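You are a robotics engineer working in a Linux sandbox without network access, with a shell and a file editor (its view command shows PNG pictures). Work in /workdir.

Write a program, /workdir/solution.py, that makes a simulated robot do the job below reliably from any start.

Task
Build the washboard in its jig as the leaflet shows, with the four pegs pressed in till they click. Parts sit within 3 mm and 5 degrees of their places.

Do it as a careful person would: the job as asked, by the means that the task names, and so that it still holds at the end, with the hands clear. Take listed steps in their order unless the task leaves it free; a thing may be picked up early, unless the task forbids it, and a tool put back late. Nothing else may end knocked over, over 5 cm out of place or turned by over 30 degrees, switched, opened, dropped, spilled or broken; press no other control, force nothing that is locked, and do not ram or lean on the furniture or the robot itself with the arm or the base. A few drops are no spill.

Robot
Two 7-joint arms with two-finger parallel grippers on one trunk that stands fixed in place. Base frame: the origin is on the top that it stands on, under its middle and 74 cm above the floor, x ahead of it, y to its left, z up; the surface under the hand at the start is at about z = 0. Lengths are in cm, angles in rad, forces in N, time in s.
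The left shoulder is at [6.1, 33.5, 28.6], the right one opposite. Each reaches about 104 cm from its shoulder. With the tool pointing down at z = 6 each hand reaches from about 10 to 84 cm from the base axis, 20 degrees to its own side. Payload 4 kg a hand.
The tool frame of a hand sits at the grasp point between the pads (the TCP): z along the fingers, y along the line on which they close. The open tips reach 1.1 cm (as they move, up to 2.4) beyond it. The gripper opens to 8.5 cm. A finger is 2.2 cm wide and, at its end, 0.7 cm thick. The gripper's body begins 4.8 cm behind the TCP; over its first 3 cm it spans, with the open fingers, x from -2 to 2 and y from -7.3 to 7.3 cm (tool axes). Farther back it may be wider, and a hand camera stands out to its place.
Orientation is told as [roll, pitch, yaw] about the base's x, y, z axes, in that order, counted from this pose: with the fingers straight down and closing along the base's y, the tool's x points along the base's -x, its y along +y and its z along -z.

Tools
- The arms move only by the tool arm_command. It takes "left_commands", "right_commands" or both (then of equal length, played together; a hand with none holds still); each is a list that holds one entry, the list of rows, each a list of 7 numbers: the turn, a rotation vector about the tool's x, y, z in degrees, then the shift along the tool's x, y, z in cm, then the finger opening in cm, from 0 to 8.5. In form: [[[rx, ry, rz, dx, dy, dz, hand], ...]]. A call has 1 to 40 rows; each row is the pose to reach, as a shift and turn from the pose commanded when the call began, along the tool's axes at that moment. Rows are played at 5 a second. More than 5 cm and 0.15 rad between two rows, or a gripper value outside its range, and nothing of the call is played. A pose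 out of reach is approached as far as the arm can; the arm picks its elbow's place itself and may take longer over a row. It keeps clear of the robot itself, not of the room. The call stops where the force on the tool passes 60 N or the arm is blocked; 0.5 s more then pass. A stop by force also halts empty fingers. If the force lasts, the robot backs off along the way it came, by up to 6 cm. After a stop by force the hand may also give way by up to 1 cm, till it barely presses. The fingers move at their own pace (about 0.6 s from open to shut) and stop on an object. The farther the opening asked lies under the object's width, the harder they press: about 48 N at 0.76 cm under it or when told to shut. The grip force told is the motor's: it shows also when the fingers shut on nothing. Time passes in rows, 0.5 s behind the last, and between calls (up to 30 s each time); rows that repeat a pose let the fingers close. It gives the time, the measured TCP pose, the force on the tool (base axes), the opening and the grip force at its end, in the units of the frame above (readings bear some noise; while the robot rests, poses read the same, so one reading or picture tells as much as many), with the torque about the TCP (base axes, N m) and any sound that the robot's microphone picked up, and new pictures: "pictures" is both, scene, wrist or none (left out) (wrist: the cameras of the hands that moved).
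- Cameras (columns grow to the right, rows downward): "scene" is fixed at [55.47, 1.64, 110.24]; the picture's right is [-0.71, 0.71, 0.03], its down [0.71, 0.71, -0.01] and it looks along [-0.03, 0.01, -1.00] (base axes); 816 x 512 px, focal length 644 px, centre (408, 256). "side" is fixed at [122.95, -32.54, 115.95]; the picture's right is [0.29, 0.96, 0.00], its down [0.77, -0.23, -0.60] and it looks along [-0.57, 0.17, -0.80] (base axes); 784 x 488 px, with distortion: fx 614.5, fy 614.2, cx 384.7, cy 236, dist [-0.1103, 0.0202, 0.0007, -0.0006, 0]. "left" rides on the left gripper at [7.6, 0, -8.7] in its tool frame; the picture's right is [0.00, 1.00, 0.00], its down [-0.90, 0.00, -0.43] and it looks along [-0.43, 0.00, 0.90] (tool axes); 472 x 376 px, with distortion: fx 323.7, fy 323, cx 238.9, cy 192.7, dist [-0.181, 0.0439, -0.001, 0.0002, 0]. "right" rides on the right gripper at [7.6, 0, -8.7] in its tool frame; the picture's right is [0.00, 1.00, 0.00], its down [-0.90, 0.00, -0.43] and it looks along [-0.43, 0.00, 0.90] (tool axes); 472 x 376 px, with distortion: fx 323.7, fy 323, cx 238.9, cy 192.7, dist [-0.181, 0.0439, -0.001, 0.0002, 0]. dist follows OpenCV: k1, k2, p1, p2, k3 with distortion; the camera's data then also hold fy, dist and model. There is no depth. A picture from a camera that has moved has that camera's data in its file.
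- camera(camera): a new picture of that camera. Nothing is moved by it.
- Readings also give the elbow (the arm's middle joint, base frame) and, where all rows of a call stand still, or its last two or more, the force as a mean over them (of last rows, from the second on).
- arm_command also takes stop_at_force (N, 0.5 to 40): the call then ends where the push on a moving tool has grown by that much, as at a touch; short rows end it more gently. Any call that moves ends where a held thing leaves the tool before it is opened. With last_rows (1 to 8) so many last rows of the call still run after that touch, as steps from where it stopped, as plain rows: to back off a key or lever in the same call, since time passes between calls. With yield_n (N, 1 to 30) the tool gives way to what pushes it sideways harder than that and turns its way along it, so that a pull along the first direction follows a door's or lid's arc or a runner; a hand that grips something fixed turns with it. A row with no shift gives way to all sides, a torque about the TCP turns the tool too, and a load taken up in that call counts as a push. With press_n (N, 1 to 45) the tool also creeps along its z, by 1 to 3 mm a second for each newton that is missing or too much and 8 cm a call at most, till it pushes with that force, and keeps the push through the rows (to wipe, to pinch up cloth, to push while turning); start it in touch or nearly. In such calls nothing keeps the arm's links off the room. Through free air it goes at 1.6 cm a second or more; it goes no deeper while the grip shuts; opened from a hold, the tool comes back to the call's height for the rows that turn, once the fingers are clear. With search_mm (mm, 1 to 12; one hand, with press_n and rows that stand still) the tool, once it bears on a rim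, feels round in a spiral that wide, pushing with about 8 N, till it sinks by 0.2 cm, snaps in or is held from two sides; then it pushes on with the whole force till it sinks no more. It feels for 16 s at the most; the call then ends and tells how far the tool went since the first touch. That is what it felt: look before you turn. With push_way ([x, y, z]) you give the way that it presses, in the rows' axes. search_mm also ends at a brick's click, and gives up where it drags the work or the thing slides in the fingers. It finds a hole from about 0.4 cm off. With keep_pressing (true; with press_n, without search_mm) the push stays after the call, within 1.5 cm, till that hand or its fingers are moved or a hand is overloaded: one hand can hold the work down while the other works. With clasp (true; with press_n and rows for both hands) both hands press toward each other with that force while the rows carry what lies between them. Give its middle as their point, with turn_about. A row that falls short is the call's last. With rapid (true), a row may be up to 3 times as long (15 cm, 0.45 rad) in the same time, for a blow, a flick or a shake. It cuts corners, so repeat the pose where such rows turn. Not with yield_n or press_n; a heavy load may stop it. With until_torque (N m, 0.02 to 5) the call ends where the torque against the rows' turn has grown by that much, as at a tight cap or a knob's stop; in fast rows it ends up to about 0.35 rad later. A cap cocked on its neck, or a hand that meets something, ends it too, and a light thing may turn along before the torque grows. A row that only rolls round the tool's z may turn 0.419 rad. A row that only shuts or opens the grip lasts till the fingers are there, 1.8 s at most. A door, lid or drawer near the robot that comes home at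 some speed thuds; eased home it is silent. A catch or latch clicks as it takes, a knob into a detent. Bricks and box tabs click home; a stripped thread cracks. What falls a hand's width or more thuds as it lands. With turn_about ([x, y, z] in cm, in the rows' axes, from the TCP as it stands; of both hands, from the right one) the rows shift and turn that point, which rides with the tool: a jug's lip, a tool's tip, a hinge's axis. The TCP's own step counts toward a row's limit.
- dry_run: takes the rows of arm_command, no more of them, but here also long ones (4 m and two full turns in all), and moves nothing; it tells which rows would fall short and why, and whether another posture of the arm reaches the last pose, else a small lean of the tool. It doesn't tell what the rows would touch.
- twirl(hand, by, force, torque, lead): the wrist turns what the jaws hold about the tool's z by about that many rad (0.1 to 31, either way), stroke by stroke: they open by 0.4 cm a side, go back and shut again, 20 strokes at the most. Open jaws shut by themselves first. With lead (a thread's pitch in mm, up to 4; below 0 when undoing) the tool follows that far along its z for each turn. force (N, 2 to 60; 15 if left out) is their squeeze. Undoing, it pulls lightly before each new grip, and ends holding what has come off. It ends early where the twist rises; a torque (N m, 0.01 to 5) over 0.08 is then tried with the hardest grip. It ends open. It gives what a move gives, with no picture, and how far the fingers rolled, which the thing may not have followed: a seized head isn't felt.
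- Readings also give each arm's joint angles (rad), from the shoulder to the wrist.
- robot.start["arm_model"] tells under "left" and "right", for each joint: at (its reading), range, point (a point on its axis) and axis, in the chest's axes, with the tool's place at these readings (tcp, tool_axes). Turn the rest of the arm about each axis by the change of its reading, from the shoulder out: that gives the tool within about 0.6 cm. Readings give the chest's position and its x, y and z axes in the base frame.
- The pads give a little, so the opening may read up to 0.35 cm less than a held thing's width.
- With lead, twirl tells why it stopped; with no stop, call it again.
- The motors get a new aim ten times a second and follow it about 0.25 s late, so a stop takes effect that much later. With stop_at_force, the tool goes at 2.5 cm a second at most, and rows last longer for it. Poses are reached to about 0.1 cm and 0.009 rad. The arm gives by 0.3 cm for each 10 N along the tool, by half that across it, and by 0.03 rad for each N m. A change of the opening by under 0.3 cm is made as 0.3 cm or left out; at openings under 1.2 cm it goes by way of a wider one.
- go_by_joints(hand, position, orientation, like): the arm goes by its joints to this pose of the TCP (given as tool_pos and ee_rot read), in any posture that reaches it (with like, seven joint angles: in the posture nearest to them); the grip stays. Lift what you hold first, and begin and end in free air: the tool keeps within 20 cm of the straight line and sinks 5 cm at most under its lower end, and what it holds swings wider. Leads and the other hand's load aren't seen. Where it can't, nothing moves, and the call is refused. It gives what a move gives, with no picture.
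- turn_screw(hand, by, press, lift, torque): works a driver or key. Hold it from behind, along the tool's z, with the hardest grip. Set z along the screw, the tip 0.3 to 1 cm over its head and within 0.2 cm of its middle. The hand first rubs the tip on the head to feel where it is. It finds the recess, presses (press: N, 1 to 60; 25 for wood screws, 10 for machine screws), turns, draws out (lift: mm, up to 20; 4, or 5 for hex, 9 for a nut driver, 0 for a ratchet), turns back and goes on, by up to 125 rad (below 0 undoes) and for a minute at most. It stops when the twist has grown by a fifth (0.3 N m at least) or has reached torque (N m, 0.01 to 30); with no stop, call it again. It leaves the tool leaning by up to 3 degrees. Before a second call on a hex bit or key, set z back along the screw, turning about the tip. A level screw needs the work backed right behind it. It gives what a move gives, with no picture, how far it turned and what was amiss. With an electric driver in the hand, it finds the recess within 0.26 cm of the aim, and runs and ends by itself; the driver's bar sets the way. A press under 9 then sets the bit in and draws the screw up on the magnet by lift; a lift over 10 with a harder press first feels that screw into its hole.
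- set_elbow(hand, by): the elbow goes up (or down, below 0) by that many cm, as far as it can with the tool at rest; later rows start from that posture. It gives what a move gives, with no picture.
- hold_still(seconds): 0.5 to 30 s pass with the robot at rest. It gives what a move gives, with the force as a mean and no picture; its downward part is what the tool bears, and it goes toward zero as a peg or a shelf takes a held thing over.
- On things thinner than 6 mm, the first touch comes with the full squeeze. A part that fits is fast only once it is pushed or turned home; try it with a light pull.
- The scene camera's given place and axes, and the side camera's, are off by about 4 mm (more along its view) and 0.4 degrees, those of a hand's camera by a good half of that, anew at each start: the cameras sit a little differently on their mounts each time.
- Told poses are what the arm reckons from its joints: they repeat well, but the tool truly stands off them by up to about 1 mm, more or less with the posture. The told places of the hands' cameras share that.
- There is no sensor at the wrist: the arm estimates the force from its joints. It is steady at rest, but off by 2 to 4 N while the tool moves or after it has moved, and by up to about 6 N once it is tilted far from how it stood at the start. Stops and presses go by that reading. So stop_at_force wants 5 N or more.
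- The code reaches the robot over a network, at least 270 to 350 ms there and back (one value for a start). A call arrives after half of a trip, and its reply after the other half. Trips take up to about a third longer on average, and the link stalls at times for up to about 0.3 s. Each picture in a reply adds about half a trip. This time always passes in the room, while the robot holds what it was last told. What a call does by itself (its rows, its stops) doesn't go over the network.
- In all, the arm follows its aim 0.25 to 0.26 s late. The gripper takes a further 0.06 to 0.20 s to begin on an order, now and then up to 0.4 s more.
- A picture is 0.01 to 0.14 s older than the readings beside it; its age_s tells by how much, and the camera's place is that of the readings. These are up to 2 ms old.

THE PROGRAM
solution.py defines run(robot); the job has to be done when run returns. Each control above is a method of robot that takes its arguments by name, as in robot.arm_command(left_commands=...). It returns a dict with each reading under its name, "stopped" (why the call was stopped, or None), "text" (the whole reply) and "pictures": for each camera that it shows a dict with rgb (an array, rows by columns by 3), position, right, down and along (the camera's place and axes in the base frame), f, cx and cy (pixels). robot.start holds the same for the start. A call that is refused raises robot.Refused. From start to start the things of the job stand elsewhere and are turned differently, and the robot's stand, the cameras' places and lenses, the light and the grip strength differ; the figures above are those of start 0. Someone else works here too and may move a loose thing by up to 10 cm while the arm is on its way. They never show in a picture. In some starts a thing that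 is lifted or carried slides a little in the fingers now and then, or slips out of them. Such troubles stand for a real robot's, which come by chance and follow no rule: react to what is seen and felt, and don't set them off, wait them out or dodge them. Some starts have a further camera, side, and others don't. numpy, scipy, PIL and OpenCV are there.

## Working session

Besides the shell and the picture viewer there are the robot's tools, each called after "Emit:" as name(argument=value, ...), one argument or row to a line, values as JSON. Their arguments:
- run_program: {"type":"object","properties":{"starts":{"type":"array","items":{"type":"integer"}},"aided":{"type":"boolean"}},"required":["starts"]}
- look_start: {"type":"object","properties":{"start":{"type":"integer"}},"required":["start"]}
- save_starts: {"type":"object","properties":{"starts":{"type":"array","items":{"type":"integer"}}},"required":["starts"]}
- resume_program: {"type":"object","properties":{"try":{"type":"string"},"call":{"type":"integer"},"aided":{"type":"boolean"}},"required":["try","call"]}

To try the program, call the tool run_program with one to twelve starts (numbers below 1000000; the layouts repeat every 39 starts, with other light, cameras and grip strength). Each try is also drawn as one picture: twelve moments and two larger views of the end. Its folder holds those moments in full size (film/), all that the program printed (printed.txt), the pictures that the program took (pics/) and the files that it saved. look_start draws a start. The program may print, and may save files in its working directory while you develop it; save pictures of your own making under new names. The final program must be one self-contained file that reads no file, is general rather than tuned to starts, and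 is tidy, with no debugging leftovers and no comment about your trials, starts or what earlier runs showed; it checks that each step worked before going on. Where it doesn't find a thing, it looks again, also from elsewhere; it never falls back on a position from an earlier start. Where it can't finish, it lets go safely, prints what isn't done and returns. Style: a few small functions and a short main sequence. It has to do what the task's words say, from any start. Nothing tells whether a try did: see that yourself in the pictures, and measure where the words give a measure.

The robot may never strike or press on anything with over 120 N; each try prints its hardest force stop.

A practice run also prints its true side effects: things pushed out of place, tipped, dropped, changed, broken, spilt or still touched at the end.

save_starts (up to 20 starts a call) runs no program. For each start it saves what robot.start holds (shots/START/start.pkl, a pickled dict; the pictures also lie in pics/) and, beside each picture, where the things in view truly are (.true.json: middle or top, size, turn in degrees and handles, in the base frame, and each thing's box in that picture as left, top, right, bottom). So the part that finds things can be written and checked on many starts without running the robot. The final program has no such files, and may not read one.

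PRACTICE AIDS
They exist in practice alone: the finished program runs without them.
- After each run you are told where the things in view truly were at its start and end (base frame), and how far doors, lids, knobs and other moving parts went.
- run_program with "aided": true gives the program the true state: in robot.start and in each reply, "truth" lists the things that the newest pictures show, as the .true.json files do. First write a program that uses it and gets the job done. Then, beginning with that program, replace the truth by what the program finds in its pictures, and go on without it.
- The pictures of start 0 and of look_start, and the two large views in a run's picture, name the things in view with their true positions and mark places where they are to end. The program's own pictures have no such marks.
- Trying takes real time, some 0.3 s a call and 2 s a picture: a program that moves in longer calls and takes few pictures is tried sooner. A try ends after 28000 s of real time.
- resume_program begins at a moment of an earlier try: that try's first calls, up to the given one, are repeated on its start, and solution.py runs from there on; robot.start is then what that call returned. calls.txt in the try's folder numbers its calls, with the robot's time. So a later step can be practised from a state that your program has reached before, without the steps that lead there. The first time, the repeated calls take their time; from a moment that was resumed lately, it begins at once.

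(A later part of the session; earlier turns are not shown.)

Emit:
run_program(
  starts=[20,3,13,4,8,35,15,2,18,7,19,9],
)

```text
start 20: the program ran to its end; ended at 1974 s after 969 calls; force stops 0; side effects: none; picture: runs/029_start20/film.png
truly, at the start (base frame, cm): washboard jig middle [44.2, -4.0, 1.0], turned 97.0 degrees; washboard leg middle [67.4, 1.3, 1.6], turned -91.0 degrees; washboard leg middle [57.3, -4.6, 1.8], turned 95.0 degrees; washboard rail middle [59.0, -35.0, 9.4], turned 93.0 degrees; washboard rail middle [52.6, -35.3, 9.4], turned 93.0 degrees; washboard rail middle [46.2, -35.6, 9.4], turned 93.0 degrees; washboard rail middle [39.8, -35.9, 9.4], turned 93.0 degrees; head board middle [52.2, 29.0, 7.3], turned 90.0 degrees; ribbed panel middle [44.0, 29.0, 7.3], turned 90.0 degrees; peg middle [57.1, -30.1, 1.8], turned -154.0 degrees; peg middle [62.4, -29.0, 1.0], turned 78.0 degrees; peg middle [44.2, -41.4, 1.0], turned 76.0 degrees; peg middle [39.5, -29.1, 2.2], turned 93.0 degrees; leg board middle [60.6, -4.3, 0.4], turned 95.0 degrees; rail board middle [49.2, -32.2, 1.5], turned 93.0 degrees; washboard leaflet middle [21.8, -1.9, 13.3], turned 96.0 degrees
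truly, at the end (base frame, cm): washboard jig middle [44.2, -4.0, 1.0], turned 97.0 degrees; washboard leg middle [44.2, -3.9, 17.0], turned 97.0 degrees; washboard leg middle [44.2, -4.0, 2.0], turned 97.0 degrees; washboard rail middle [45.2, -11.9, 9.5], turned -83.0 degrees; washboard rail middle [46.1, -19.0, 9.5], turned -83.0 degrees; washboard rail middle [44.6, -6.9, 9.5], turned -83.0 degrees; washboard rail middle [42.9, 6.5, 9.5], turned 97.0 degrees; head board middle [45.7, -15.4, 9.5], turned -82.0 degrees; ribbed panel middle [43.8, -0.2, 9.5], turned 97.0 degrees; peg middle [42.9, 6.5, 18.0], turned -88.0 degrees; peg middle [44.6, -6.9, 18.0], turned 101.0 degrees; peg middle [45.2, -11.9, 18.0], turned -99.0 degrees; peg middle [46.1, -19.0, 18.0], turned 125.0 degrees; rail board middle [49.3, -32.3, 1.5], turned 92.0 degrees; panel board middle [48.0, 29.0, 1.6], turned 90.0 degrees
the fingers met something beside the leg
dev: dropping the head board at [51.68 24.65 27.42]
the head board slipped out of the hand
the fingers missed the head board
the head board is not where it was
the peg is not where it was
the washboard is built

start 3: the program ran to its end; ended at 1569 s after 791 calls; force stops 0; side effects: none; picture: runs/029_start3/film.png
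truly, at the start (base frame, cm): washboard jig middle [41.0, 2.0, 1.0], turned 90.0 degrees; washboard leg middle [60.3, 5.4, 1.8], turned -83.0 degrees; washboard leg middle [52.8, 0.8, 1.8], turned 94.0 degrees; washboard rail middle [54.1, -31.2, 9.4], turned 90.0 degrees; washboard rail middle [47.7, -31.2, 9.4], turned 90.0 degrees; washboard rail middle [41.3, -31.2, 9.4], turned 90.0 degrees; washboard rail middle [34.9, -31.2, 9.4], turned 90.0 degrees; head board middle [47.0, 34.4, 7.3], turned 88.0 degrees; ribbed panel middle [38.8, 34.7, 7.3], turned 88.0 degrees; peg middle [52.4, -27.3, 1.8], turned -173.0 degrees; peg middle [48.5, -36.0, 1.0], turned 117.0 degrees; peg middle [31.8, -19.9, 1.0], turned -1.0 degrees; peg middle [34.9, -24.4, 2.2], turned 90.0 degrees; leg board middle [56.1, 1.0, 0.4], turned 94.0 degrees; rail board middle [44.5, -28.0, 1.5], turned 90.0 degrees; washboard leaflet middle [15.9, -3.7, 13.3], turned 89.0 degrees
truly, at the end (base frame, cm): washboard jig middle [41.0, 2.0, 1.0], turned 90.0 degrees; washboard leg middle [41.1, 2.1, 17.0], turned 90.0 degrees; washboard leg middle [41.1, 2.1, 2.0], turned 90.0 degrees; washboard rail middle [41.1, -13.1, 9.5], turned -90.0 degrees; washboard rail middle [41.1, -5.9, 9.5], turned 90.0 degrees; washboard rail middle [41.1, -0.9, 9.5], turned -90.0 degrees; washboard rail middle [41.1, 12.6, 9.5], turned -90.0 degrees; head board middle [41.1, -9.5, 9.5], turned 90.0 degrees; ribbed panel middle [41.2, 5.8, 9.5], turned -90.0 degrees; peg middle [41.1, 12.6, 18.0], turned 79.0 degrees; peg middle [41.1, -5.9, 18.0], turned 3.0 degrees; peg middle [41.1, -0.9, 18.0], turned 94.0 degrees; peg middle [41.1, -13.1, 18.0], turned -33.0 degrees; panel board middle [42.8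, 34.5, 1.6], turned 88.0 degrees; rail board middle [44.5, -28.0, 1.5], turned 90.0 degrees
dev: dropping the head board at [46.13 17.4  27.35]
the head board slipped out of the hand
the washboard is built

start 13: the program ran to its end; ended at 2456 s after 1210 calls; force stops 0; side effects: none; picture: runs/029_start13/film.png
truly, at the start (base frame, cm): washboard jig middle [46.0, -3.0, 1.0], turned 90.0 degrees; washboard leg middle [67.1, -1.9, 1.8], turned 90.0 degrees; washboard leg middle [59.3, 1.2, 1.8], turned -79.0 degrees; washboard rail middle [59.1, -36.2, 9.4], turned 90.0 degrees; washboard rail middle [52.7, -36.2, 9.4], turned 90.0 degrees; washboard rail middle [46.3, -36.2, 9.4], turned 90.0 degrees; washboard rail middle [39.9, -36.2, 9.4], turned 90.0 degrees; head board middle [52.2, 29.0, 7.3], turned 90.0 degrees; ribbed panel middle [44.0, 29.0, 7.3], turned 90.0 degrees; peg middle [58.8, -27.2, 1.8], turned 18.0 degrees; peg middle [53.5, -24.1, 1.2], turned 106.0 degrees; peg middle [45.9, -25.0, 1.0], turned -27.0 degrees; peg middle [39.9, -29.4, 2.2], turned 90.0 degrees; leg board middle [61.8, -3.5, 0.4], turned 93.0 degrees; rail board middle [49.5, -33.0, 1.5], turned 90.0 degrees; washboard leaflet middle [19.4, -3.4, 13.3], turned 85.0 degrees
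truly, at the end (base frame, cm): washboard jig middle [46.0, -3.0, 1.0], turned 90.0 degrees; washboard leg middle [46.1, -3.0, 17.0], turned 90.0 degrees; washboard leg middle [46.1, -3.1, 2.0], turned 90.0 degrees; washboard rail middle [46.1, -11.1, 9.5], turned -90.0 degrees; washboard rail middle [46.1, -18.3, 9.5], turned -90.0 degrees; washboard rail middle [46.1, -6.1, 9.5], turned -90.0 degrees; washboard rail middle [46.1, 7.5, 9.5], turned -90.0 degrees; head board middle [46.1, -14.7, 9.5], turned 90.0 degrees; ribbed panel middle [46.2, 0.7, 9.5], turned 90.0 degrees; peg middle [46.1, -6.1, 18.0], turned -96.0 degrees; peg middle [46.1, -11.1, 18.0], turned 86.0 degrees; peg middle [46.1, 7.5, 18.0], turned -71.0 degrees; peg middle [46.1, -18.2, 18.0], turned -98.0 degrees; rail board middle [49.5, -33.0, 1.5], turned 90.0 degrees; panel board middle [48.0, 29.0, 1.6], turned 90.0 degrees
the head board slipped out of the hand
the fingers missed the head board
the peg slipped out of the hand
the peg is not where it was
the peg slipped out of the hand
the peg is not where it was
the washboard is built

start 4: the program ran to its end; ended at 1445 s after 736 calls; force stops 0; side effects: none; picture: runs/029_start4/film.png
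truly, at the start (base frame, cm): washboard jig middle [46.0, -3.0, 1.0], turned 90.0 degrees; washboard leg middle [66.3, -3.0, 1.8], turned 89.0 degrees; washboard leg middle [59.7, -2.9, 1.8], turned 89.0 degrees; washboard rail middle [59.1, -36.2, 9.4], turned 90.0 degrees; washboard rail middle [52.7, -36.2, 9.4], turned 90.0 degrees; washboard rail middle [46.3, -36.2, 9.4], turned 90.0 degrees; washboard rail middle [39.9, -36.2, 9.4], turned 90.0 degrees; head board middle [52.2, 29.0, 7.3], turned 90.0 degrees; ribbed panel middle [44.0, 29.0, 7.3], turned 90.0 degrees; peg middle [59.1, -29.4, 2.2], turned 90.0 degrees; peg middle [53.4, -40.1, 1.0], turned -117.0 degrees; peg middle [35.7, -33.8, 1.0], turned -179.0 degrees; peg middle [39.9, -29.4, 2.2], turned 90.0 degrees; leg board middle [63.0, -3.0, 0.4], turned 89.0 degrees; rail board middle [49.5, -33.0, 1.5], turned 90.0 degrees; washboard leaflet middle [21.4, 3.5, 13.3], turned 92.0 degrees
truly, at the end (base frame, cm): washboard jig middle [46.0, -3.0, 1.0], turned 90.0 degrees; washboard leg middle [45.9, -2.9, 17.0], turned 90.0 degrees; washboard leg middle [45.9, -2.9, 2.0], turned 90.0 degrees; washboard rail middle [45.9, -11.0, 9.5], turned 90.0 degrees; washboard rail middle [45.9, -18.1, 9.5], turned 90.0 degrees; washboard rail middle [45.9, -5.9, 9.5], turned -90.0 degrees; washboard rail middle [45.9, 7.6, 9.5], turned -90.0 degrees; head board middle [45.9, -14.5, 9.5], turned 90.0 degrees; ribbed panel middle [45.9, 0.8, 9.5], turned 90.0 degrees; peg middle [45.9, -11.0, 18.0], turned -62.0 degrees; peg middle [45.9, -5.9, 18.0], turned 107.0 degrees; peg middle [45.9, 7.6, 18.0], turned -73.0 degrees; peg middle [45.9, -18.1, 18.0], turned -81.0 degrees; rail board middle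 [49.4, -33.0, 1.5], turned 90.0 degrees; panel board middle [47.8, 29.0, 1.6], turned 90.0 degrees
dev: dropping the head board at [51.75 26.65 27.35]
the head board slipped out of the hand
the washboard is built

start 8: the program ran to its end; ended at 1184 s after 615 calls; force stops 0; side effects: none; picture: runs/029_start8/film.png
truly, at the start (base frame, cm): washboard jig middle [41.7, -5.0, 1.0], turned 135.0 degrees; washboard leg middle [54.2, 7.7, 1.8], turned 128.0 degrees; washboard leg middle [49.0, 3.6, 1.8], turned 128.0 degrees; washboard rail middle [74.9, -19.6, 9.4], turned 135.0 degrees; washboard rail middle [70.4, -24.1, 9.4], turned 135.0 degrees; washboard rail middle [65.8, -28.6, 9.4], turned 135.0 degrees; washboard rail middle [61.3, -33.1, 9.4], turned 135.0 degrees; head board middle [23.6, 22.4, 7.3], turned 136.0 degrees; ribbed panel middle [17.8, 16.5, 7.3], turned 136.0 degrees; peg middle [67.2, -16.3, 1.8], turned 45.0 degrees; peg middle [68.3, -9.0, 0.9], turned 121.0 degrees; peg middle [60.8, -21.2, 1.8], turned 147.0 degrees; peg middle [56.5, -28.3, 2.2], turned 135.0 degrees; leg board middle [51.6, 5.6, 0.4], turned 128.0 degrees; rail board middle [65.8, -24.1, 1.5], turned 135.0 degrees; pen pot middle [44.5, -72.8, 4.9], turned 155.0 degrees
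truly, at the end (base frame, cm): washboard jig middle [40.9, -5.8, 1.0], turned 139.0 degrees; washboard leg middle [41.0, -5.9, 2.0], turned 139.0 degrees; washboard leg middle [49.0, 3.6, 1.8], turned 128.0 degrees; washboard rail middle [33.1, 1.0, 9.5], turned -41.0 degrees; washboard rail middle [43.3, -7.9, 9.5], turned -41.0 degrees; washboard rail middle [52.4, -15.9, 9.5], turned 139.0 degrees; washboard rail middle [47.0, -11.2, 9.5], turned 139.0 degrees; head board middle [34.5, 6.0, 1.4], turned -131.0 degrees; ribbed panel middle [17.8, 16.5, 7.3], turned 136.0 degrees; peg middle [67.5, -16.7, 1.8], turned -42.0 degrees; peg middle [68.3, -9.0, 0.9], turned 121.0 degrees; peg middle [60.7, -21.4, 1.8], turned -124.0 degrees; peg middle [56.5, -28.3, 2.2], turned 135.0 degrees; washboard leaflet middle [23.7, -18.5, 13.3], turned 140.0 degrees
the rail did not come up with the hand
dev: dropping the head board at [29.33 15.76 27.31]
the head board slipped out of the hand
the fingers missed the head board
the fingers missed the head board
the fingers missed the head board
the fingers missed the head board
the fingers missed the head board
not in place: 1 x leg, 1 x head board, 1 x ribbed panel, 4 x peg

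start 35: the program ran to its end; ended at 1502 s after 804 calls; force stops 0; side effects: none; picture: runs/029_start35/film.png
truly, at the start (base frame, cm): washboard jig middle [41.7, -5.0, 1.0], turned 135.0 degrees; washboard leg middle [52.8, 8.6, 1.8], turned 141.0 degrees; washboard leg middle [48.7, 3.5, 1.8], turned 141.0 degrees; washboard rail middle [74.5, -19.2, 9.4], turned 135.0 degrees; washboard rail middle [69.9, -23.7, 9.4], turned 135.0 degrees; washboard rail middle [65.4, -28.2, 9.4], turned 135.0 degrees; washboard rail middle [60.9, -32.7, 9.4], turned 135.0 degrees; head board middle [23.7, 21.4, 7.3], turned 132.0 degrees; ribbed panel middle [17.6, 15.9, 7.3], turned 132.0 degrees; peg middle [69.6, -14.4, 2.2], turned 135.0 degrees; peg middle [63.3, -15.6, 1.0], turned 96.0 degrees; peg middle [68.4, -32.7, 1.0], turned 22.0 degrees; peg middle [56.1, -27.9, 2.2], turned 135.0 degrees; leg board middle [50.8, 6.0, 0.4], turned 141.0 degrees; washboard leaflet middle [22.5, -18.5, 13.3], turned 134.0 degrees; rail board middle [65.4, -23.7, 1.5], turned 135.0 degrees
truly, at the end (base frame, cm): washboard jig middle [41.7, -5.0, 1.0], turned 135.0 degrees; washboard leg middle [41.8, -5.0, 2.0], turned 135.0 degrees; washboard leg middle [41.9, -5.0, 17.0], turned 135.0 degrees; washboard rail middle [34.5, 2.5, 9.5], turned 135.0 degrees; washboard rail middle [44.0, -7.1, 9.5], turned -45.0 degrees; washboard rail middle [47.5, -10.6, 9.5], turned 135.0 degrees; washboard rail middle [52.6, -15.7, 9.5], turned 134.0 degrees; head board middle [50.1, -13.2, 9.5], turned 135.0 degrees; ribbed panel middle [39.3, -2.3, 9.5], turned 135.0 degrees; peg middle [47.5, -10.6, 18.0], turned 66.0 degrees; peg middle [44.0,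 -7.1, 18.0], turned 66.0 degrees; peg middle [34.5, 2.5, 18.0], turned 151.0 degrees; peg middle [52.6, -15.7, 18.0], turned -9.0 degrees; washboard leaflet middle [22.5, -18.5, 13.3], turned 134.0 degrees
dev: dropping the head board at [39.78  3.9  27.32]
the head board slipped out of the hand
the head board did not come up with the hand
the washboard is built

start 15: the program ran to its end; ended at 1557 s after 811 calls; force stops 0; side effects: none; picture: runs/029_start15/film.png
truly, at the start (base frame, cm): washboard jig middle [46.0, -3.0, 1.0], turned 90.0 degrees; washboard leg middle [64.3, -0.5, 1.8], turned 92.0 degrees; washboard leg middle [57.8, -0.7, 1.8], turned 92.0 degrees; washboard rail middle [59.1, -36.2, 9.4], turned 90.0 degrees; washboard rail middle [52.7, -36.2, 9.4], turned 90.0 degrees; washboard rail middle [46.3, -36.2, 9.4], turned 90.0 degrees; washboard rail middle [39.9, -36.2, 9.4], turned 90.0 degrees; head board middle [51.8, 28.6, 7.3], turned 82.0 degrees; ribbed panel middle [43.7, 29.7, 7.3], turned 82.0 degrees; peg middle [60.8, -31.6, 1.7], turned -82.0 degrees; peg middle [52.5, -39.9, 1.0], turned -133.0 degrees; peg middle [35.4, -35.1, 1.0], turned -49.0 degrees; peg middle [39.9, -29.4, 2.2], turned 90.0 degrees; washboard leaflet middle [19.5, -3.0, 13.3], turned 90.0 degrees; leg board middle [61.1, -0.6, 0.4], turned 92.0 degrees; rail board middle [49.5, -33.0, 1.5], turned 90.0 degrees
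truly, at the end (base frame, cm): washboard jig middle [46.0, -3.0, 1.0], turned 90.0 degrees; washboard leg middle [45.9, -3.1, 2.0], turned 90.0 degrees; washboard leg middle [46.0, -3.1, 17.0], turned 90.0 degrees; washboard rail middle [45.9, -18.3, 9.5], turned 90.0 degrees; washboard rail middle [45.9, -11.1, 9.5], turned -90.0 degrees; washboard rail middle [46.0, -6.1, 9.5], turned -90.0 degrees; washboard rail middle [46.0, 7.4, 9.5], turned -90.0 degrees; head board middle [45.9, -14.7, 9.5], turned -90.0 degrees; ribbed panel middle [45.9, 0.6, 9.5], turned 90.0 degrees; peg middle [46.0, 7.4, 18.0], turned -48.0 degrees; peg middle [45.9, -11.1, 18.0], turned 133.0 degrees; peg middle [46.0, -6.1, 18.0], turned 171.0 degrees; peg middle [45.9, -18.3, 18.0], turned 144.0 degrees; rail board middle [49.5, -33.0, 1.5], turned 90.0 degrees; panel board middle [47.6, 29.1, 1.6], turned 82.0 degrees
the rail slipped out of the hand
dev: dropping the leg at [55.72 -1.06 21.94]
the leg slipped out of the hand
the washboard is built

start 2: the program ran to its end; ended at 3011 s after 1328 calls; force stops 0; side effects: none; picture: runs/029_start2/film.png
truly, at the start (base frame, cm): washboard jig middle [46.0, -3.0, 1.0], turned 90.0 degrees; washboard leg middle [66.2, -5.3, 1.8], turned -92.0 degrees; washboard leg middle [58.5, -1.3, 1.8], turned 93.0 degrees; washboard rail middle [59.1, -36.2, 9.4], turned 90.0 degrees; washboard rail middle [52.7, -36.2, 9.4], turned 90.0 degrees; washboard rail middle [46.3, -36.2, 9.4], turned 90.0 degrees; washboard rail middle [39.9, -36.2, 9.4], turned 90.0 degrees; head board middle [52.6, 29.4, 7.3], turned 87.0 degrees; ribbed panel middle [44.4, 29.9, 7.3], turned 87.0 degrees; peg middle [60.0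, -31.6, 1.7], turned -130.0 degrees; peg middle [52.7, -29.4, 2.2], turned 90.0 degrees; peg middle [37.3, -23.5, 1.0], turned -27.0 degrees; peg middle [39.9, -29.4, 2.2], turned 90.0 degrees; rail board middle [49.5, -33.0, 1.5], turned 90.0 degrees; washboard leaflet middle [20.6, 1.0, 13.3], turned 97.0 degrees; leg board middle [61.7, -1.1, 0.4], turned 93.0 degrees
truly, at the end (base frame, cm): washboard jig middle [46.0, -3.0, 1.0], turned 90.0 degrees; washboard leg middle [45.9, -3.0, 2.0], turned 90.0 degrees; washboard leg middle [51.9, -3.4, 1.6], turned 93.0 degrees; washboard rail middle [45.9, -18.2, 9.5], turned 91.0 degrees; washboard rail middle [45.9, -10.9, 9.5], turned -90.0 degrees; washboard rail middle [45.9, -6.0, 9.5], turned -90.0 degrees; washboard rail middle [45.9, 7.5, 9.5], turned -90.0 degrees; head board middle [45.9, -14.5, 9.5], turned 90.0 degrees; ribbed panel middle [45.9, 0.7, 9.5], turned 90.0 degrees; peg middle [60.0, -31.6, 1.8], turned -130.0 degrees; peg middle [52.7, -29.4, 2.2], turned 90.0 degrees; peg middle [37.3, -23.5, 1.0], turned -27.0 degrees; peg middle [39.9, -29.4, 2.2], turned 90.0 degrees; rail board middle [49.5, -33.0, 1.5], turned 90.0 degrees; panel board middle [48.0, 29.7, 1.6], turned 87.0 degrees
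dev: dropping the leg at [49.95 -3.04  6.25]
the leg slipped out of the hand
what is to bear the ribbed panel is not where it was
there is no leg that a hand can take to its place
there is no leg that a hand can take to its place
there is no leg that a hand can take to its place
there is no leg that a hand can take to its place
there is no leg that a hand can take to its place
there is no leg that a hand can take to its place
not in place: 1 x leg, 4 x peg

start 18: the program ran to its end; ended at 1350 s after 722 calls; force stops 0; side effects: wb peg on the floor; picture: runs/029_start18/film.png
truly, at the start (base frame, cm): washboard jig middle [46.0, -3.0, 1.0], turned 90.0 degrees; washboard leg middle [63.7, -3.8, 1.8], turned 97.0 degrees; washboard leg middle [57.2, -4.6, 1.8], turned 97.0 degrees; washboard rail middle [59.1, -36.2, 9.4], turned 90.0 degrees; washboard rail middle [52.7, -36.2, 9.4], turned 90.0 degrees; washboard rail middle [46.3, -36.2, 9.4], turned 90.0 degrees; washboard rail middle [39.9, -36.2, 9.4], turned 90.0 degrees; head board middle [52.3, 28.6, 7.3], turned 89.0 degrees; ribbed panel middle [44.1, 28.8, 7.3], turned 89.0 degrees; peg middle [53.7, -32.6, 1.8], turned -128.0 degrees; peg middle [60.2, -40.2, 1.0], turned -45.0 degrees; peg middle [46.3, -42.2, 1.2], turned -69.0 degrees; peg middle [39.9, -29.4, 2.2], turned 90.0 degrees; rail board middle [49.5, -33.0, 1.5], turned 90.0 degrees; washboard leaflet middle [21.0, 2.3, 13.3], turned 87.0 degrees; leg board middle [60.5, -4.2, 0.4], turned 97.0 degrees
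truly, at the end (base frame, cm): washboard jig middle [46.0, -3.0, 1.0], turned 90.0 degrees; washboard leg middle [45.9, -2.9, 17.0], turned 90.0 degrees; washboard leg middle [45.9, -2.9, 2.0], turned 90.0 degrees; washboard rail middle [45.9, -10.9, 9.5], turned -92.0 degrees; washboard rail middle [45.9, -18.1, 9.5], turned -90.0 degrees; washboard rail middle [45.9, -6.0, 9.5], turned -89.0 degrees; washboard rail middle [45.9, 7.6, 9.5], turned 90.0 degrees; head board middle [45.9, -14.5, 9.5], turned 89.0 degrees; ribbed panel middle [45.8, 0.8, 9.5], turned -90.0 degrees; peg middle [53.6, -33.0, 1.8], turned -100.0 degrees; peg middle [60.1, -40.2, 1.0], turned -45.0 degrees; peg middle [46.3, -42.2, 1.2], turned -69.0 degrees; peg middle [153.6, 29.3, -73.0], turned -81.0 degrees; rail board middle [49.5, -33.0, 1.5], turned 90.0 degrees; panel board middle [48.0, 28.7, 1.6], turned 89.0 degrees
the rail slipped out of the hand
dev: dropping the leg at [49.83 -2.03 21.95]
the leg slipped out of the hand
the peg slipped out of the hand
the right arm was stopped on its way: stopped in row 9 (right hand): the arm was blocked; the commanded pose is now the measured one
the right arm was stopped on its way: stopped in row 4 (right hand): the arm was blocked; the commanded pose is now the measured one
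the right arm was stopped on its way: stopped in row 11 (right hand): the arm was blocked (forearm on something outside); the commanded pose is now the measured one
the right arm was stopped on its way: stopped in row 5 (right hand): the arm was blocked; the commanded pose is now the measured one
the right arm was stopped on its way: stopped in row 5 (right hand): the arm was blocked; the commanded pose is now the measured one
the right arm was stopped on its way: stopped in row 2 (right hand): the arm was blocked (forearm on something outside); the commanded pose is now the measured one
the right arm was stopped on its way: stopped in row 4 (right hand): the arm was blocked; the commanded pose is now the measured one
the right arm was stopped on its way: stopped in row 2 (right hand): the arm was blocked (forearm on something outside); the commanded pose is now the measured one
the right arm was stopped on its way: stopped in row 3 (right hand): the arm was blocked; the commanded pose is now the measured one
the right arm was stopped on its way: stopped in row 2 (right hand): the arm was blocked (forearm on something outside); the commanded pose is now the measured one
not in place: 4 x peg

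start 7: the program ran to its end; ended at 1482 s after 688 calls; force stops 0; side effects: none; picture: runs/029_start7/film.png
truly, at the start (base frame, cm): washboard jig middle [46.0, -3.0, 1.0], turned 90.0 degrees; washboard leg middle [67.0, 0.1, 1.7], turned 86.0 degrees; washboard leg middle [57.1, -2.7, 1.8], turned 94.0 degrees; washboard rail middle [59.1, -37.7, 9.4], turned 88.0 degrees; washboard rail middle [52.7, -37.6, 9.4], turned 88.0 degrees; washboard rail middle [46.3, -37.4, 9.4], turned 88.0 degrees; washboard rail middle [39.9, -37.2, 9.4], turned 88.0 degrees; head board middle [52.2, 29.0, 7.3], turned 90.0 degrees; ribbed panel middle [44.0, 29.0, 7.3], turned 90.0 degrees; peg middle [57.1, -30.6, 1.8], turned -117.0 degrees; peg middle [62.9, -39.2, 1.0], turned -162.0 degrees; peg middle [36.5, -23.7, 1.0], turned -90.0 degrees; peg middle [40.1, -30.4, 2.2], turned 88.0 degrees; washboard leaflet middle [19.3, -4.3, 13.3], turned 94.0 degrees; rail board middle [49.6, -34.3, 1.5], turned 88.0 degrees; leg board middle [60.4, -2.4, 0.4], turned 94.0 degrees
truly, at the end (base frame, cm): washboard jig middle [46.0, -3.0, 1.0], turned 90.0 degrees; washboard leg middle [67.0, 0.1, 1.7], turned 86.0 degrees; washboard leg middle [46.0, -3.1, 2.0], turned 90.0 degrees; washboard rail middle [46.0, -11.1, 9.5], turned 90.0 degrees; washboard rail middle [46.0, -18.3, 9.5], turned 89.0 degrees; washboard rail middle [46.0, -6.0, 9.5], turned 90.0 degrees; washboard rail middle [46.1, 7.5, 9.5], turned -90.0 degrees; head board middle [46.0, -14.8, 9.5], turned -90.0 degrees; ribbed panel middle [43.1, 8.7, 7.1], turned 0.0 degrees; peg middle [56.7, -30.4, 1.8], turned 152.0 degrees; peg middle [62.9, -39.2, 1.0], turned -162.0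 degrees; peg middle [36.5, -23.7, 1.0], turned -90.0 degrees; peg middle [40.1, -30.4, 2.2], turned 88.0 degrees; rail board middle [49.6, -34.3, 1.5], turned 88.0 degrees; panel board middle [48.0, 29.0, 1.6], turned 90.0 degrees
dev: dropping the ribbed panel at [43.23 22.49 27.37]
the ribbed panel slipped out of the hand
the ribbed panel is not where it was
the ribbed panel is not where it was
the ribbed panel is not where it was
the ribbed panel is not where it was
there is no ribbed panel that a hand can take to its place
not in place: 1 x leg, 1 x ribbed panel, 4 x peg

start 19: the program ran to its end; ended at 1171 s after 588 calls; force stops 0; side effects: none; picture: runs/029_start19/film.png
truly, at the start (base frame, cm): washboard jig middle [46.0, -3.0, 1.0], turned 90.0 degrees; washboard leg middle [64.0, 0.0, 1.8], turned 92.0 degrees; washboard leg middle [57.4, -0.2, 1.8], turned 92.0 degrees; washboard rail middle [59.1, -35.2, 9.4], turned 92.0 degrees; washboard rail middle [52.7, -35.4, 9.4], turned 92.0 degrees; washboard rail middle [46.3, -35.6, 9.4], turned 92.0 degrees; washboard rail middle [39.9, -35.8, 9.4], turned 92.0 degrees; head board middle [52.2, 29.0, 7.3], turned 90.0 degrees; ribbed panel middle [44.0, 29.0, 7.3], turned 90.0 degrees; peg middle [58.9, -28.4, 2.2], turned 92.0 degrees; peg middle [52.2, -30.9, 1.8], turned -52.0 degrees; peg middle [36.3, -36.5, 1.0], turned 120.0 degrees; peg middle [39.7, -29.0, 2.2], turned 92.0 degrees; leg board middle [60.7, -0.1, 0.4], turned 92.0 degrees; rail board middle [49.4, -32.3, 1.5], turned 92.0 degrees; washboard leaflet middle [22.1, -6.2, 13.3], turned 97.0 degrees
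truly, at the end (base frame, cm): washboard jig middle [46.0, -3.0, 1.0], turned 90.0 degrees; washboard leg middle [46.0, -2.9, 2.0], turned 90.0 degrees; washboard leg middle [57.4, -0.2, 1.8], turned 92.0 degrees; washboard rail middle [46.0, -10.9, 9.5], turned -90.0 degrees; washboard rail middle [46.0, -18.1, 9.5], turned -91.0 degrees; washboard rail middle [45.9, -5.9, 9.5], turned -90.0 degrees; washboard rail middle [46.0, 7.6, 9.5], turned -90.0 degrees; head board middle [46.1, -14.5, 9.5], turned -90.0 degrees; ribbed panel middle [35.9, 13.5, 0.9], turned 101.0 degrees; peg middle [58.9, -28.4, 2.2], turned 92.0 degrees; peg middle [51.9, -31.3, 1.8], turned -140.0 degrees; peg middle [36.3, -36.5, 1.0], turned 120.0 degrees; peg middle [39.7, -29.0, 2.2], turned 92.0 degrees; rail board middle [49.4, -32.3, 1.5], turned 92.0 degrees; panel board middle [48.0, 29.0, 1.6], turned 90.0 degrees
dev: dropping the ribbed panel at [42.11 11.59 27.28]
the ribbed panel slipped out of the hand
the fingers missed the ribbed panel
the fingers missed the ribbed panel
the fingers missed the ribbed panel
there is no ribbed panel that a hand can take to its place
there is no ribbed panel that a hand can take to its place
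not in place: 1 x leg, 1 x ribbed panel, 4 x peg

start 9: the program ran to its end; ended at 1203 s after 589 calls; force stops 0; side effects: none; picture: runs/029_start9/film.png
truly, at the start (base frame, cm): washboard jig middle [41.7, -5.0, 1.0], turned 135.0 degrees; washboard leg middle [53.2, 8.6, 1.8], turned 133.0 degrees; washboard leg middle [48.4, 4.1, 1.8], turned 133.0 degrees; washboard rail middle [74.5, -19.2, 9.4], turned 135.0 degrees; washboard rail middle [69.9, -23.7, 9.4], turned 135.0 degrees; washboard rail middle [65.4, -28.2, 9.4], turned 135.0 degrees; washboard rail middle [60.9, -32.7, 9.4], turned 135.0 degrees; head board middle [23.5, 22.1, 7.3], turned 135.0 degrees; ribbed panel middle [17.7, 16.3, 7.3], turned 135.0 degrees; peg middle [69.6, -14.4, 2.2], turned 135.0 degrees; peg middle [68.1, -10.0, 1.0], turned 17.0 degrees; peg middle [64.7, -36.6, 1.0], turned -154.0 degrees; peg middle [56.1, -27.9, 2.2], turned 135.0 degrees; washboard leaflet middle [29.3, -23.9, 13.3], turned 133.0 degrees; rail board middle [65.4, -23.7, 1.5], turned 135.0 degrees; leg board middle [50.8, 6.4, 0.4], turned 133.0 degrees
truly, at the end (base frame, cm): washboard jig middle [41.7, -5.0, 1.0], turned 135.0 degrees; washboard leg middle [41.7, -5.1, 2.0], turned 135.0 degrees; washboard leg middle [48.4, 4.1, 1.8], turned 133.0 degrees; washboard rail middle [34.3, 2.3, 9.5], turned 135.0 degrees; washboard rail middle [43.9, -7.2, 9.5], turned -45.0 degrees; washboard rail middle [47.4, -10.8, 9.5], turned 135.0 degrees; washboard rail middle [52.5, -15.9, 9.5], turned 135.0 degrees; head board middle [49.9, -13.4, 9.5], turned 135.0 degrees; ribbed panel middle [22.3, -0.2, 3.8], turned 142.0 degrees; peg middle [69.6, -14.4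, 2.2], turned 135.0 degrees; peg middle [68.1, -10.0, 1.0], turned 17.0 degrees; peg middle [64.7, -36.6, 1.0], turned -154.0 degrees; peg middle [56.1, -27.9, 2.2], turned 135.0 degrees; washboard leaflet middle [29.2, -24.2, 13.3], turned 134.0 degrees
the head board does not sit in its place
dev: dropping the ribbed panel at [24.46  7.48 27.33]
the ribbed panel slipped out of the hand
the ribbed panel is not where it was
the right arm was stopped on its way: out of reach
the right arm was stopped on its way: out of reach
the right arm was stopped on its way: out of reach
the right arm was stopped on its way: out of reach
not in place: 1 x leg, 1 x ribbed panel, 4 x peg
```

```bash
cd /workdir
n=$(grep -n "the peg slipped" runs/029_start18/log.txt | head -1| cut -d: -f1); sed -n "$((n-9)),$((n+48))p" runs/029_start18/log.txt | sed 's/err\[[^]]*\]//; s/views \[[^]]*\]//; s/  */ /g; s/left hand out of reach.*//; s/right hand out of reach, appr.*//' | cut -c1-215 | grep -v "fit#.*\(rail\|leg\|jig\|board\|panel\|leaflet\)"
```

```text
 t1098 r n6 [39.70 -29.49 7.68 | lean -0.1 0.0 yaw 82.1] F[1.1, 1.3, 2.6] T[-0.17, 0.21, -0.12] gap 3.12/0 q3=0.4 q7=-1.5 
 t1099 set_elbow right q3=0.35 [39.67, -29.46, 7.69] [24.32, -26.52, 65.9] None 
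 fit#132 peg sup 0.96 -> [39.85 -29.25 2.18 | 0.0 0.0 -37.8] delta [0.11 0.16 0.00 | 0.0 -0.0 0.0]
 t1102 r n8 [39.85 -29.23 4.61 | lean -0.1 0.1 yaw 82.1] F[1.1, 0.5, 1.2] T[-0.18, 0.26, -0.02] gap 3.12/0 q3=0.3 q7=-1.4 {'stop_at_force': 10} 
 t1104 r n3 [39.85 -29.23 4.64 | lean -0.1 0.0 yaw 82.1] F[1.0, 0.6, 1.6] T[-0.17, 0.26, -0.02] gap 1.89/44 q3=0.3 q7=-1.4 
 fit#133 peg INHAND sup 1.00 -> [39.76 -29.21 2.16 | 0.0 0.1 -37.8] delta [-0.00 0.00 -0.05 | 0.0 0.0 -0.0]
 t1107 r n8 [39.87 -29.23 8.74 | lean -0.1 0.0 yaw 82.2] F[-0.3, 2.1, 1.4] T[-0.22, 0.06, -0.23] gap 1.89/44 q3=0.4 q7=-1.5 {'stop_at_force': 30} 
 fit#134 peg INHAND sup 0.97 -> [39.77 -29.21 6.23 | -0.1 0.1 -37.8] delta [-0.02 -0.00 0.01 | -0.0 0.2 0.0]
 t1110 r n15 [42.07 -27.12 24.58 | lean -0.2 0.2 yaw 117.9] F[0.9, 2.1, 1.1] T[-0.28, 0.1, -0.18] gap 0.00/32 q3=0.4 q7=-1.1 heard: thud | stopped in row 13 (right hand): the held thing left the tool; the commanded 
the peg slipped out of the hand
 t1112 r n3 [42.08 -27.11 24.59 | lean -0.2 0.1 yaw 117.9] F[1.1, 2.0, 1.1] T[-0.27, 0.1, -0.21] gap 1.20/0 q3=0.4 q7=-1.1 heard: thud, thud, thud, thud
 t1114 r n3 [42.02 -27.16 32.08 | lean -0.3 -0.0 yaw 117.9] F[-0.1, 1.1, 1.5] T[-0.09, 0.13, -0.14] gap 1.20/0 q3=0.4 q7=-1.2 
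 t1116 r n10 [42.01 -36.02 39.99 | lean -0.1 -0.1 yaw 90.0] F[-1.5, 1.1, 2.2] T[-0.07, -0.21, -0.14] gap 1.20/0 q3=0.5 q7=-1.4 
 t1118 set_elbow right q3=0.50 [42.01, -36.02, 40.0] [10.81, -31.9, 70.39] None 
== checkpoint 604 ['leg']
#### survey
 t1119 l n4 [42.01 35.99 40.06 | lean 0.0 0.2 yaw -90.1] F[-0.4, -0.7, 2.0] T[0.36, -0.2, 0.18] gap 8.52/0 q3=0.1 q7=-1.5 
 t1122 l n10 [55.53 31.54 40.01 | lean 0.1 -14.2 yaw -140.8] F[-0.3, -0.4, 2.4] T[-0.03, -0.01, 0.12] gap 8.52/0 q3=0.0 q7=-0.7 
 t1125 l n10 [65.99 27.97 35.99 | lean 0.2 -25.6 yaw -179.9] F[0.4, -0.9, 1.6] T[0.16, 0.09, 0.19] gap 8.52/0 q3=-0.1 q7=-0.2 
 t1129 l n11 [61.98 10.05 35.99 | lean 0.2 -17.4 yaw 179.9] F[1.6, -0.9, 0.9] T[0.24, 0.12, 0.24] gap 8.52/0 q3=-0.1 q7=-0.5 
 t1132 l n10 [52.99 8.90 38.00 | lean -0.2 -7.4 yaw 123.5] F[1.6, 0.5, 1.7] T[0.02, 0.34, 0.15] gap 8.52/0 q3=-0.3 q7=0.4 
 t1133 set_elbow left q3=-0.33 [52.95, 8.9, 38.05] [23.72, 27.59, 66.38] None 
 t1136 l n9 [45.98 8.00 38.03 | lean -0.2 0.3 yaw 80.1] F[1.7, 0.9, 2.1] T[-0.1, 0.49, 0.09] gap 8.52/0 q3=-0.5 q7=1.0 
 t1138 set_elbow left q3=-0.25 [45.98, 8.02, 38.05] [21.1, 27.21, 67.41] None 
 t1141 l n9 [36.79 14.95 40.02 | lean -0.1 -0.1 yaw 137.3] F[0.2, -1.1, 1.0] T[0.25, 0.08, 0.05] gap 8.52/0 q3=-0.1 q7=0.2 
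 t1143 l n8 [29.98 20.00 40.05 | lean -0.3 0.1 yaw -180.0] F[1.4, -0.2, 1.6] T[0.23, 0.37, -0.01] gap 8.52/0 q3=-0.1 q7=-0.5 
 t1146 l n9 [37.47 29.95 40.02 | lean -0.2 0.1 yaw -124.7] F[0.2, -1.7, 1.9] T[0.26, 0.06, -0.11] gap 8.52/0 q3=0.1 q7=-1.1 
 t1148 l n7 [42.07 36.01 40.06 | lean 0.3 0.2 yaw -90.1] F[-0.2, -0.6, 3.2] T[0.09, -0.11, -0.04] gap 8.52/0 q3=0.2 q7=-1.5 
 t1151 r n4 [42.01 -36.01 39.99 | lean -0.1 -0.1 yaw 90.0] F[-1.6, 1.1, 2.3] T[-0.07, -0.22, -0.14] gap 8.48/0 q3=0.5 q7=-1.4 
 t1154 r n10 [55.58 -31.45 39.97 | lean 0.1 -14.2 yaw 140.9] F[1.2, -0.5, 1.4] T[-0.01, 0.23, -0.13] gap 8.48/0 q3=0.4 q7=-0.6 
 t1155 set_elbow right q3=0.36 [55.54, -31.47, 40.01] [16.41, -30.49, 69.29] None 
 t1158 r n10 [66.02 -28.02 36.00 | lean 0.2 -25.7 yaw -179.9] F[0.9, 0.7, 1.8] T[-0.15, 0.19, -0.27] gap 8.48/0 q3=0.3 q7=-0.0 
 t1161 r n11 [62.01 -9.96 35.97 | lean -0.0 -17.1 yaw 179.9] F[1.5, 0.9, 0.4] T[-0.14, 0.17, -0.21] gap 8.48/0 q3=0.2 q7=-0.4 
 t1165 r n10 [53.04 -8.84 38.00 | lean 0.1 -7.5 yaw -124.0] F[0.2, 1.1, 1.1] T[-0.02, 0.04, -0.21] gap 8.48/0 q3=0.0 q7=0.5 
 t1167 r n9 [46.02 -8.00 37.98 | lean -0.1 0.0 yaw -80.2] F[0.8, 1.4, 1.2] T[-0.07, 0.15, -0.12] gap 8.48/0 q3=-0.2 q7=1.1 
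 t1170 r n9 [36.80 -14.84 39.98 | lean 0.2 -0.2 yaw -137.5] F[-0.3, 1.3, 1.9] T[-0.1, -0.06, -0.19] gap 8.48/0 q3=-0.1 q7=0.2 
 t1173 r n8 [29.97 -19.95 39.99 | lean 0.3 -0.1 yaw 179.8] F[0.4, -0.4, 1.3] T[0.19, 0.18, -0.2] gap 8.48/0 q3=-0.0 q7=-0.5 
 t1177 r n9 [30.81 -19.62 40.01 | lean 0.2 0.2 yaw -123.4] F[-0.6, 1.0, 0.9] T[-0.13, -0.01, -0.14] gap 8.48/0 q3=0.0 q7=0.5 
 t1180 r n8 [31.59 -19.13 39.99 | lean 0.1 0.1 yaw -66.9] F[1.1, -0.5, 2.0] T[0.05, 0.14, -0.19] gap 8.48/0 q3=0.0 q7=1.5 
 t1182 r n5 [31.69 -19.21 32.89 | lean 0.0 0.2 yaw -60.0] F[0.3, 1.0, 0.5] T[-0.2, 0.12, 0.04] gap 8.48/0 q3=0.0 q7=1.6 
 t1184 r n6 [36.01 -16.62 32.88 | lean -0.1 -0.1 yaw -59.9] F[0.0, 0.2, 1.4] T[0.04, 0.0, -0.07] gap 8.48/0 q3=0.0 q7=1.6 
 t1186 r n5 [40.38 -14.16 32.83 | lean -0.0 -0.2 yaw -60.0] F[0.7, 0.6, 0.2] T[-0.06, 0.17, -0.06] gap 8.48/0 q3=0.1 q7=1.6 
 FOUND peg fallen [46.09 -42.17 0.20 | 0.0 0.0 0.0] axis [0. 0. 1.] score/odds [(2.88, 2.88)]
 FOUND peg fallen [60.09 -40.84 0.20 | 0.0 0.0 0.0] axis [0. 0. 1.] score/odds [(2.59, 2.59)]
 FOUND peg fallen [53.15 -32.96 1.10 | 0.0 0.0 0.0] axis [0. 0. 1.] score/odds [(2.39, 2.39)]
 FOUND peg fallen [49.15 -21.29 0.20 | 0.0 0.0 0.0] axis [0. 0. 1.] score/odds [(1.83, 1.83)]
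```

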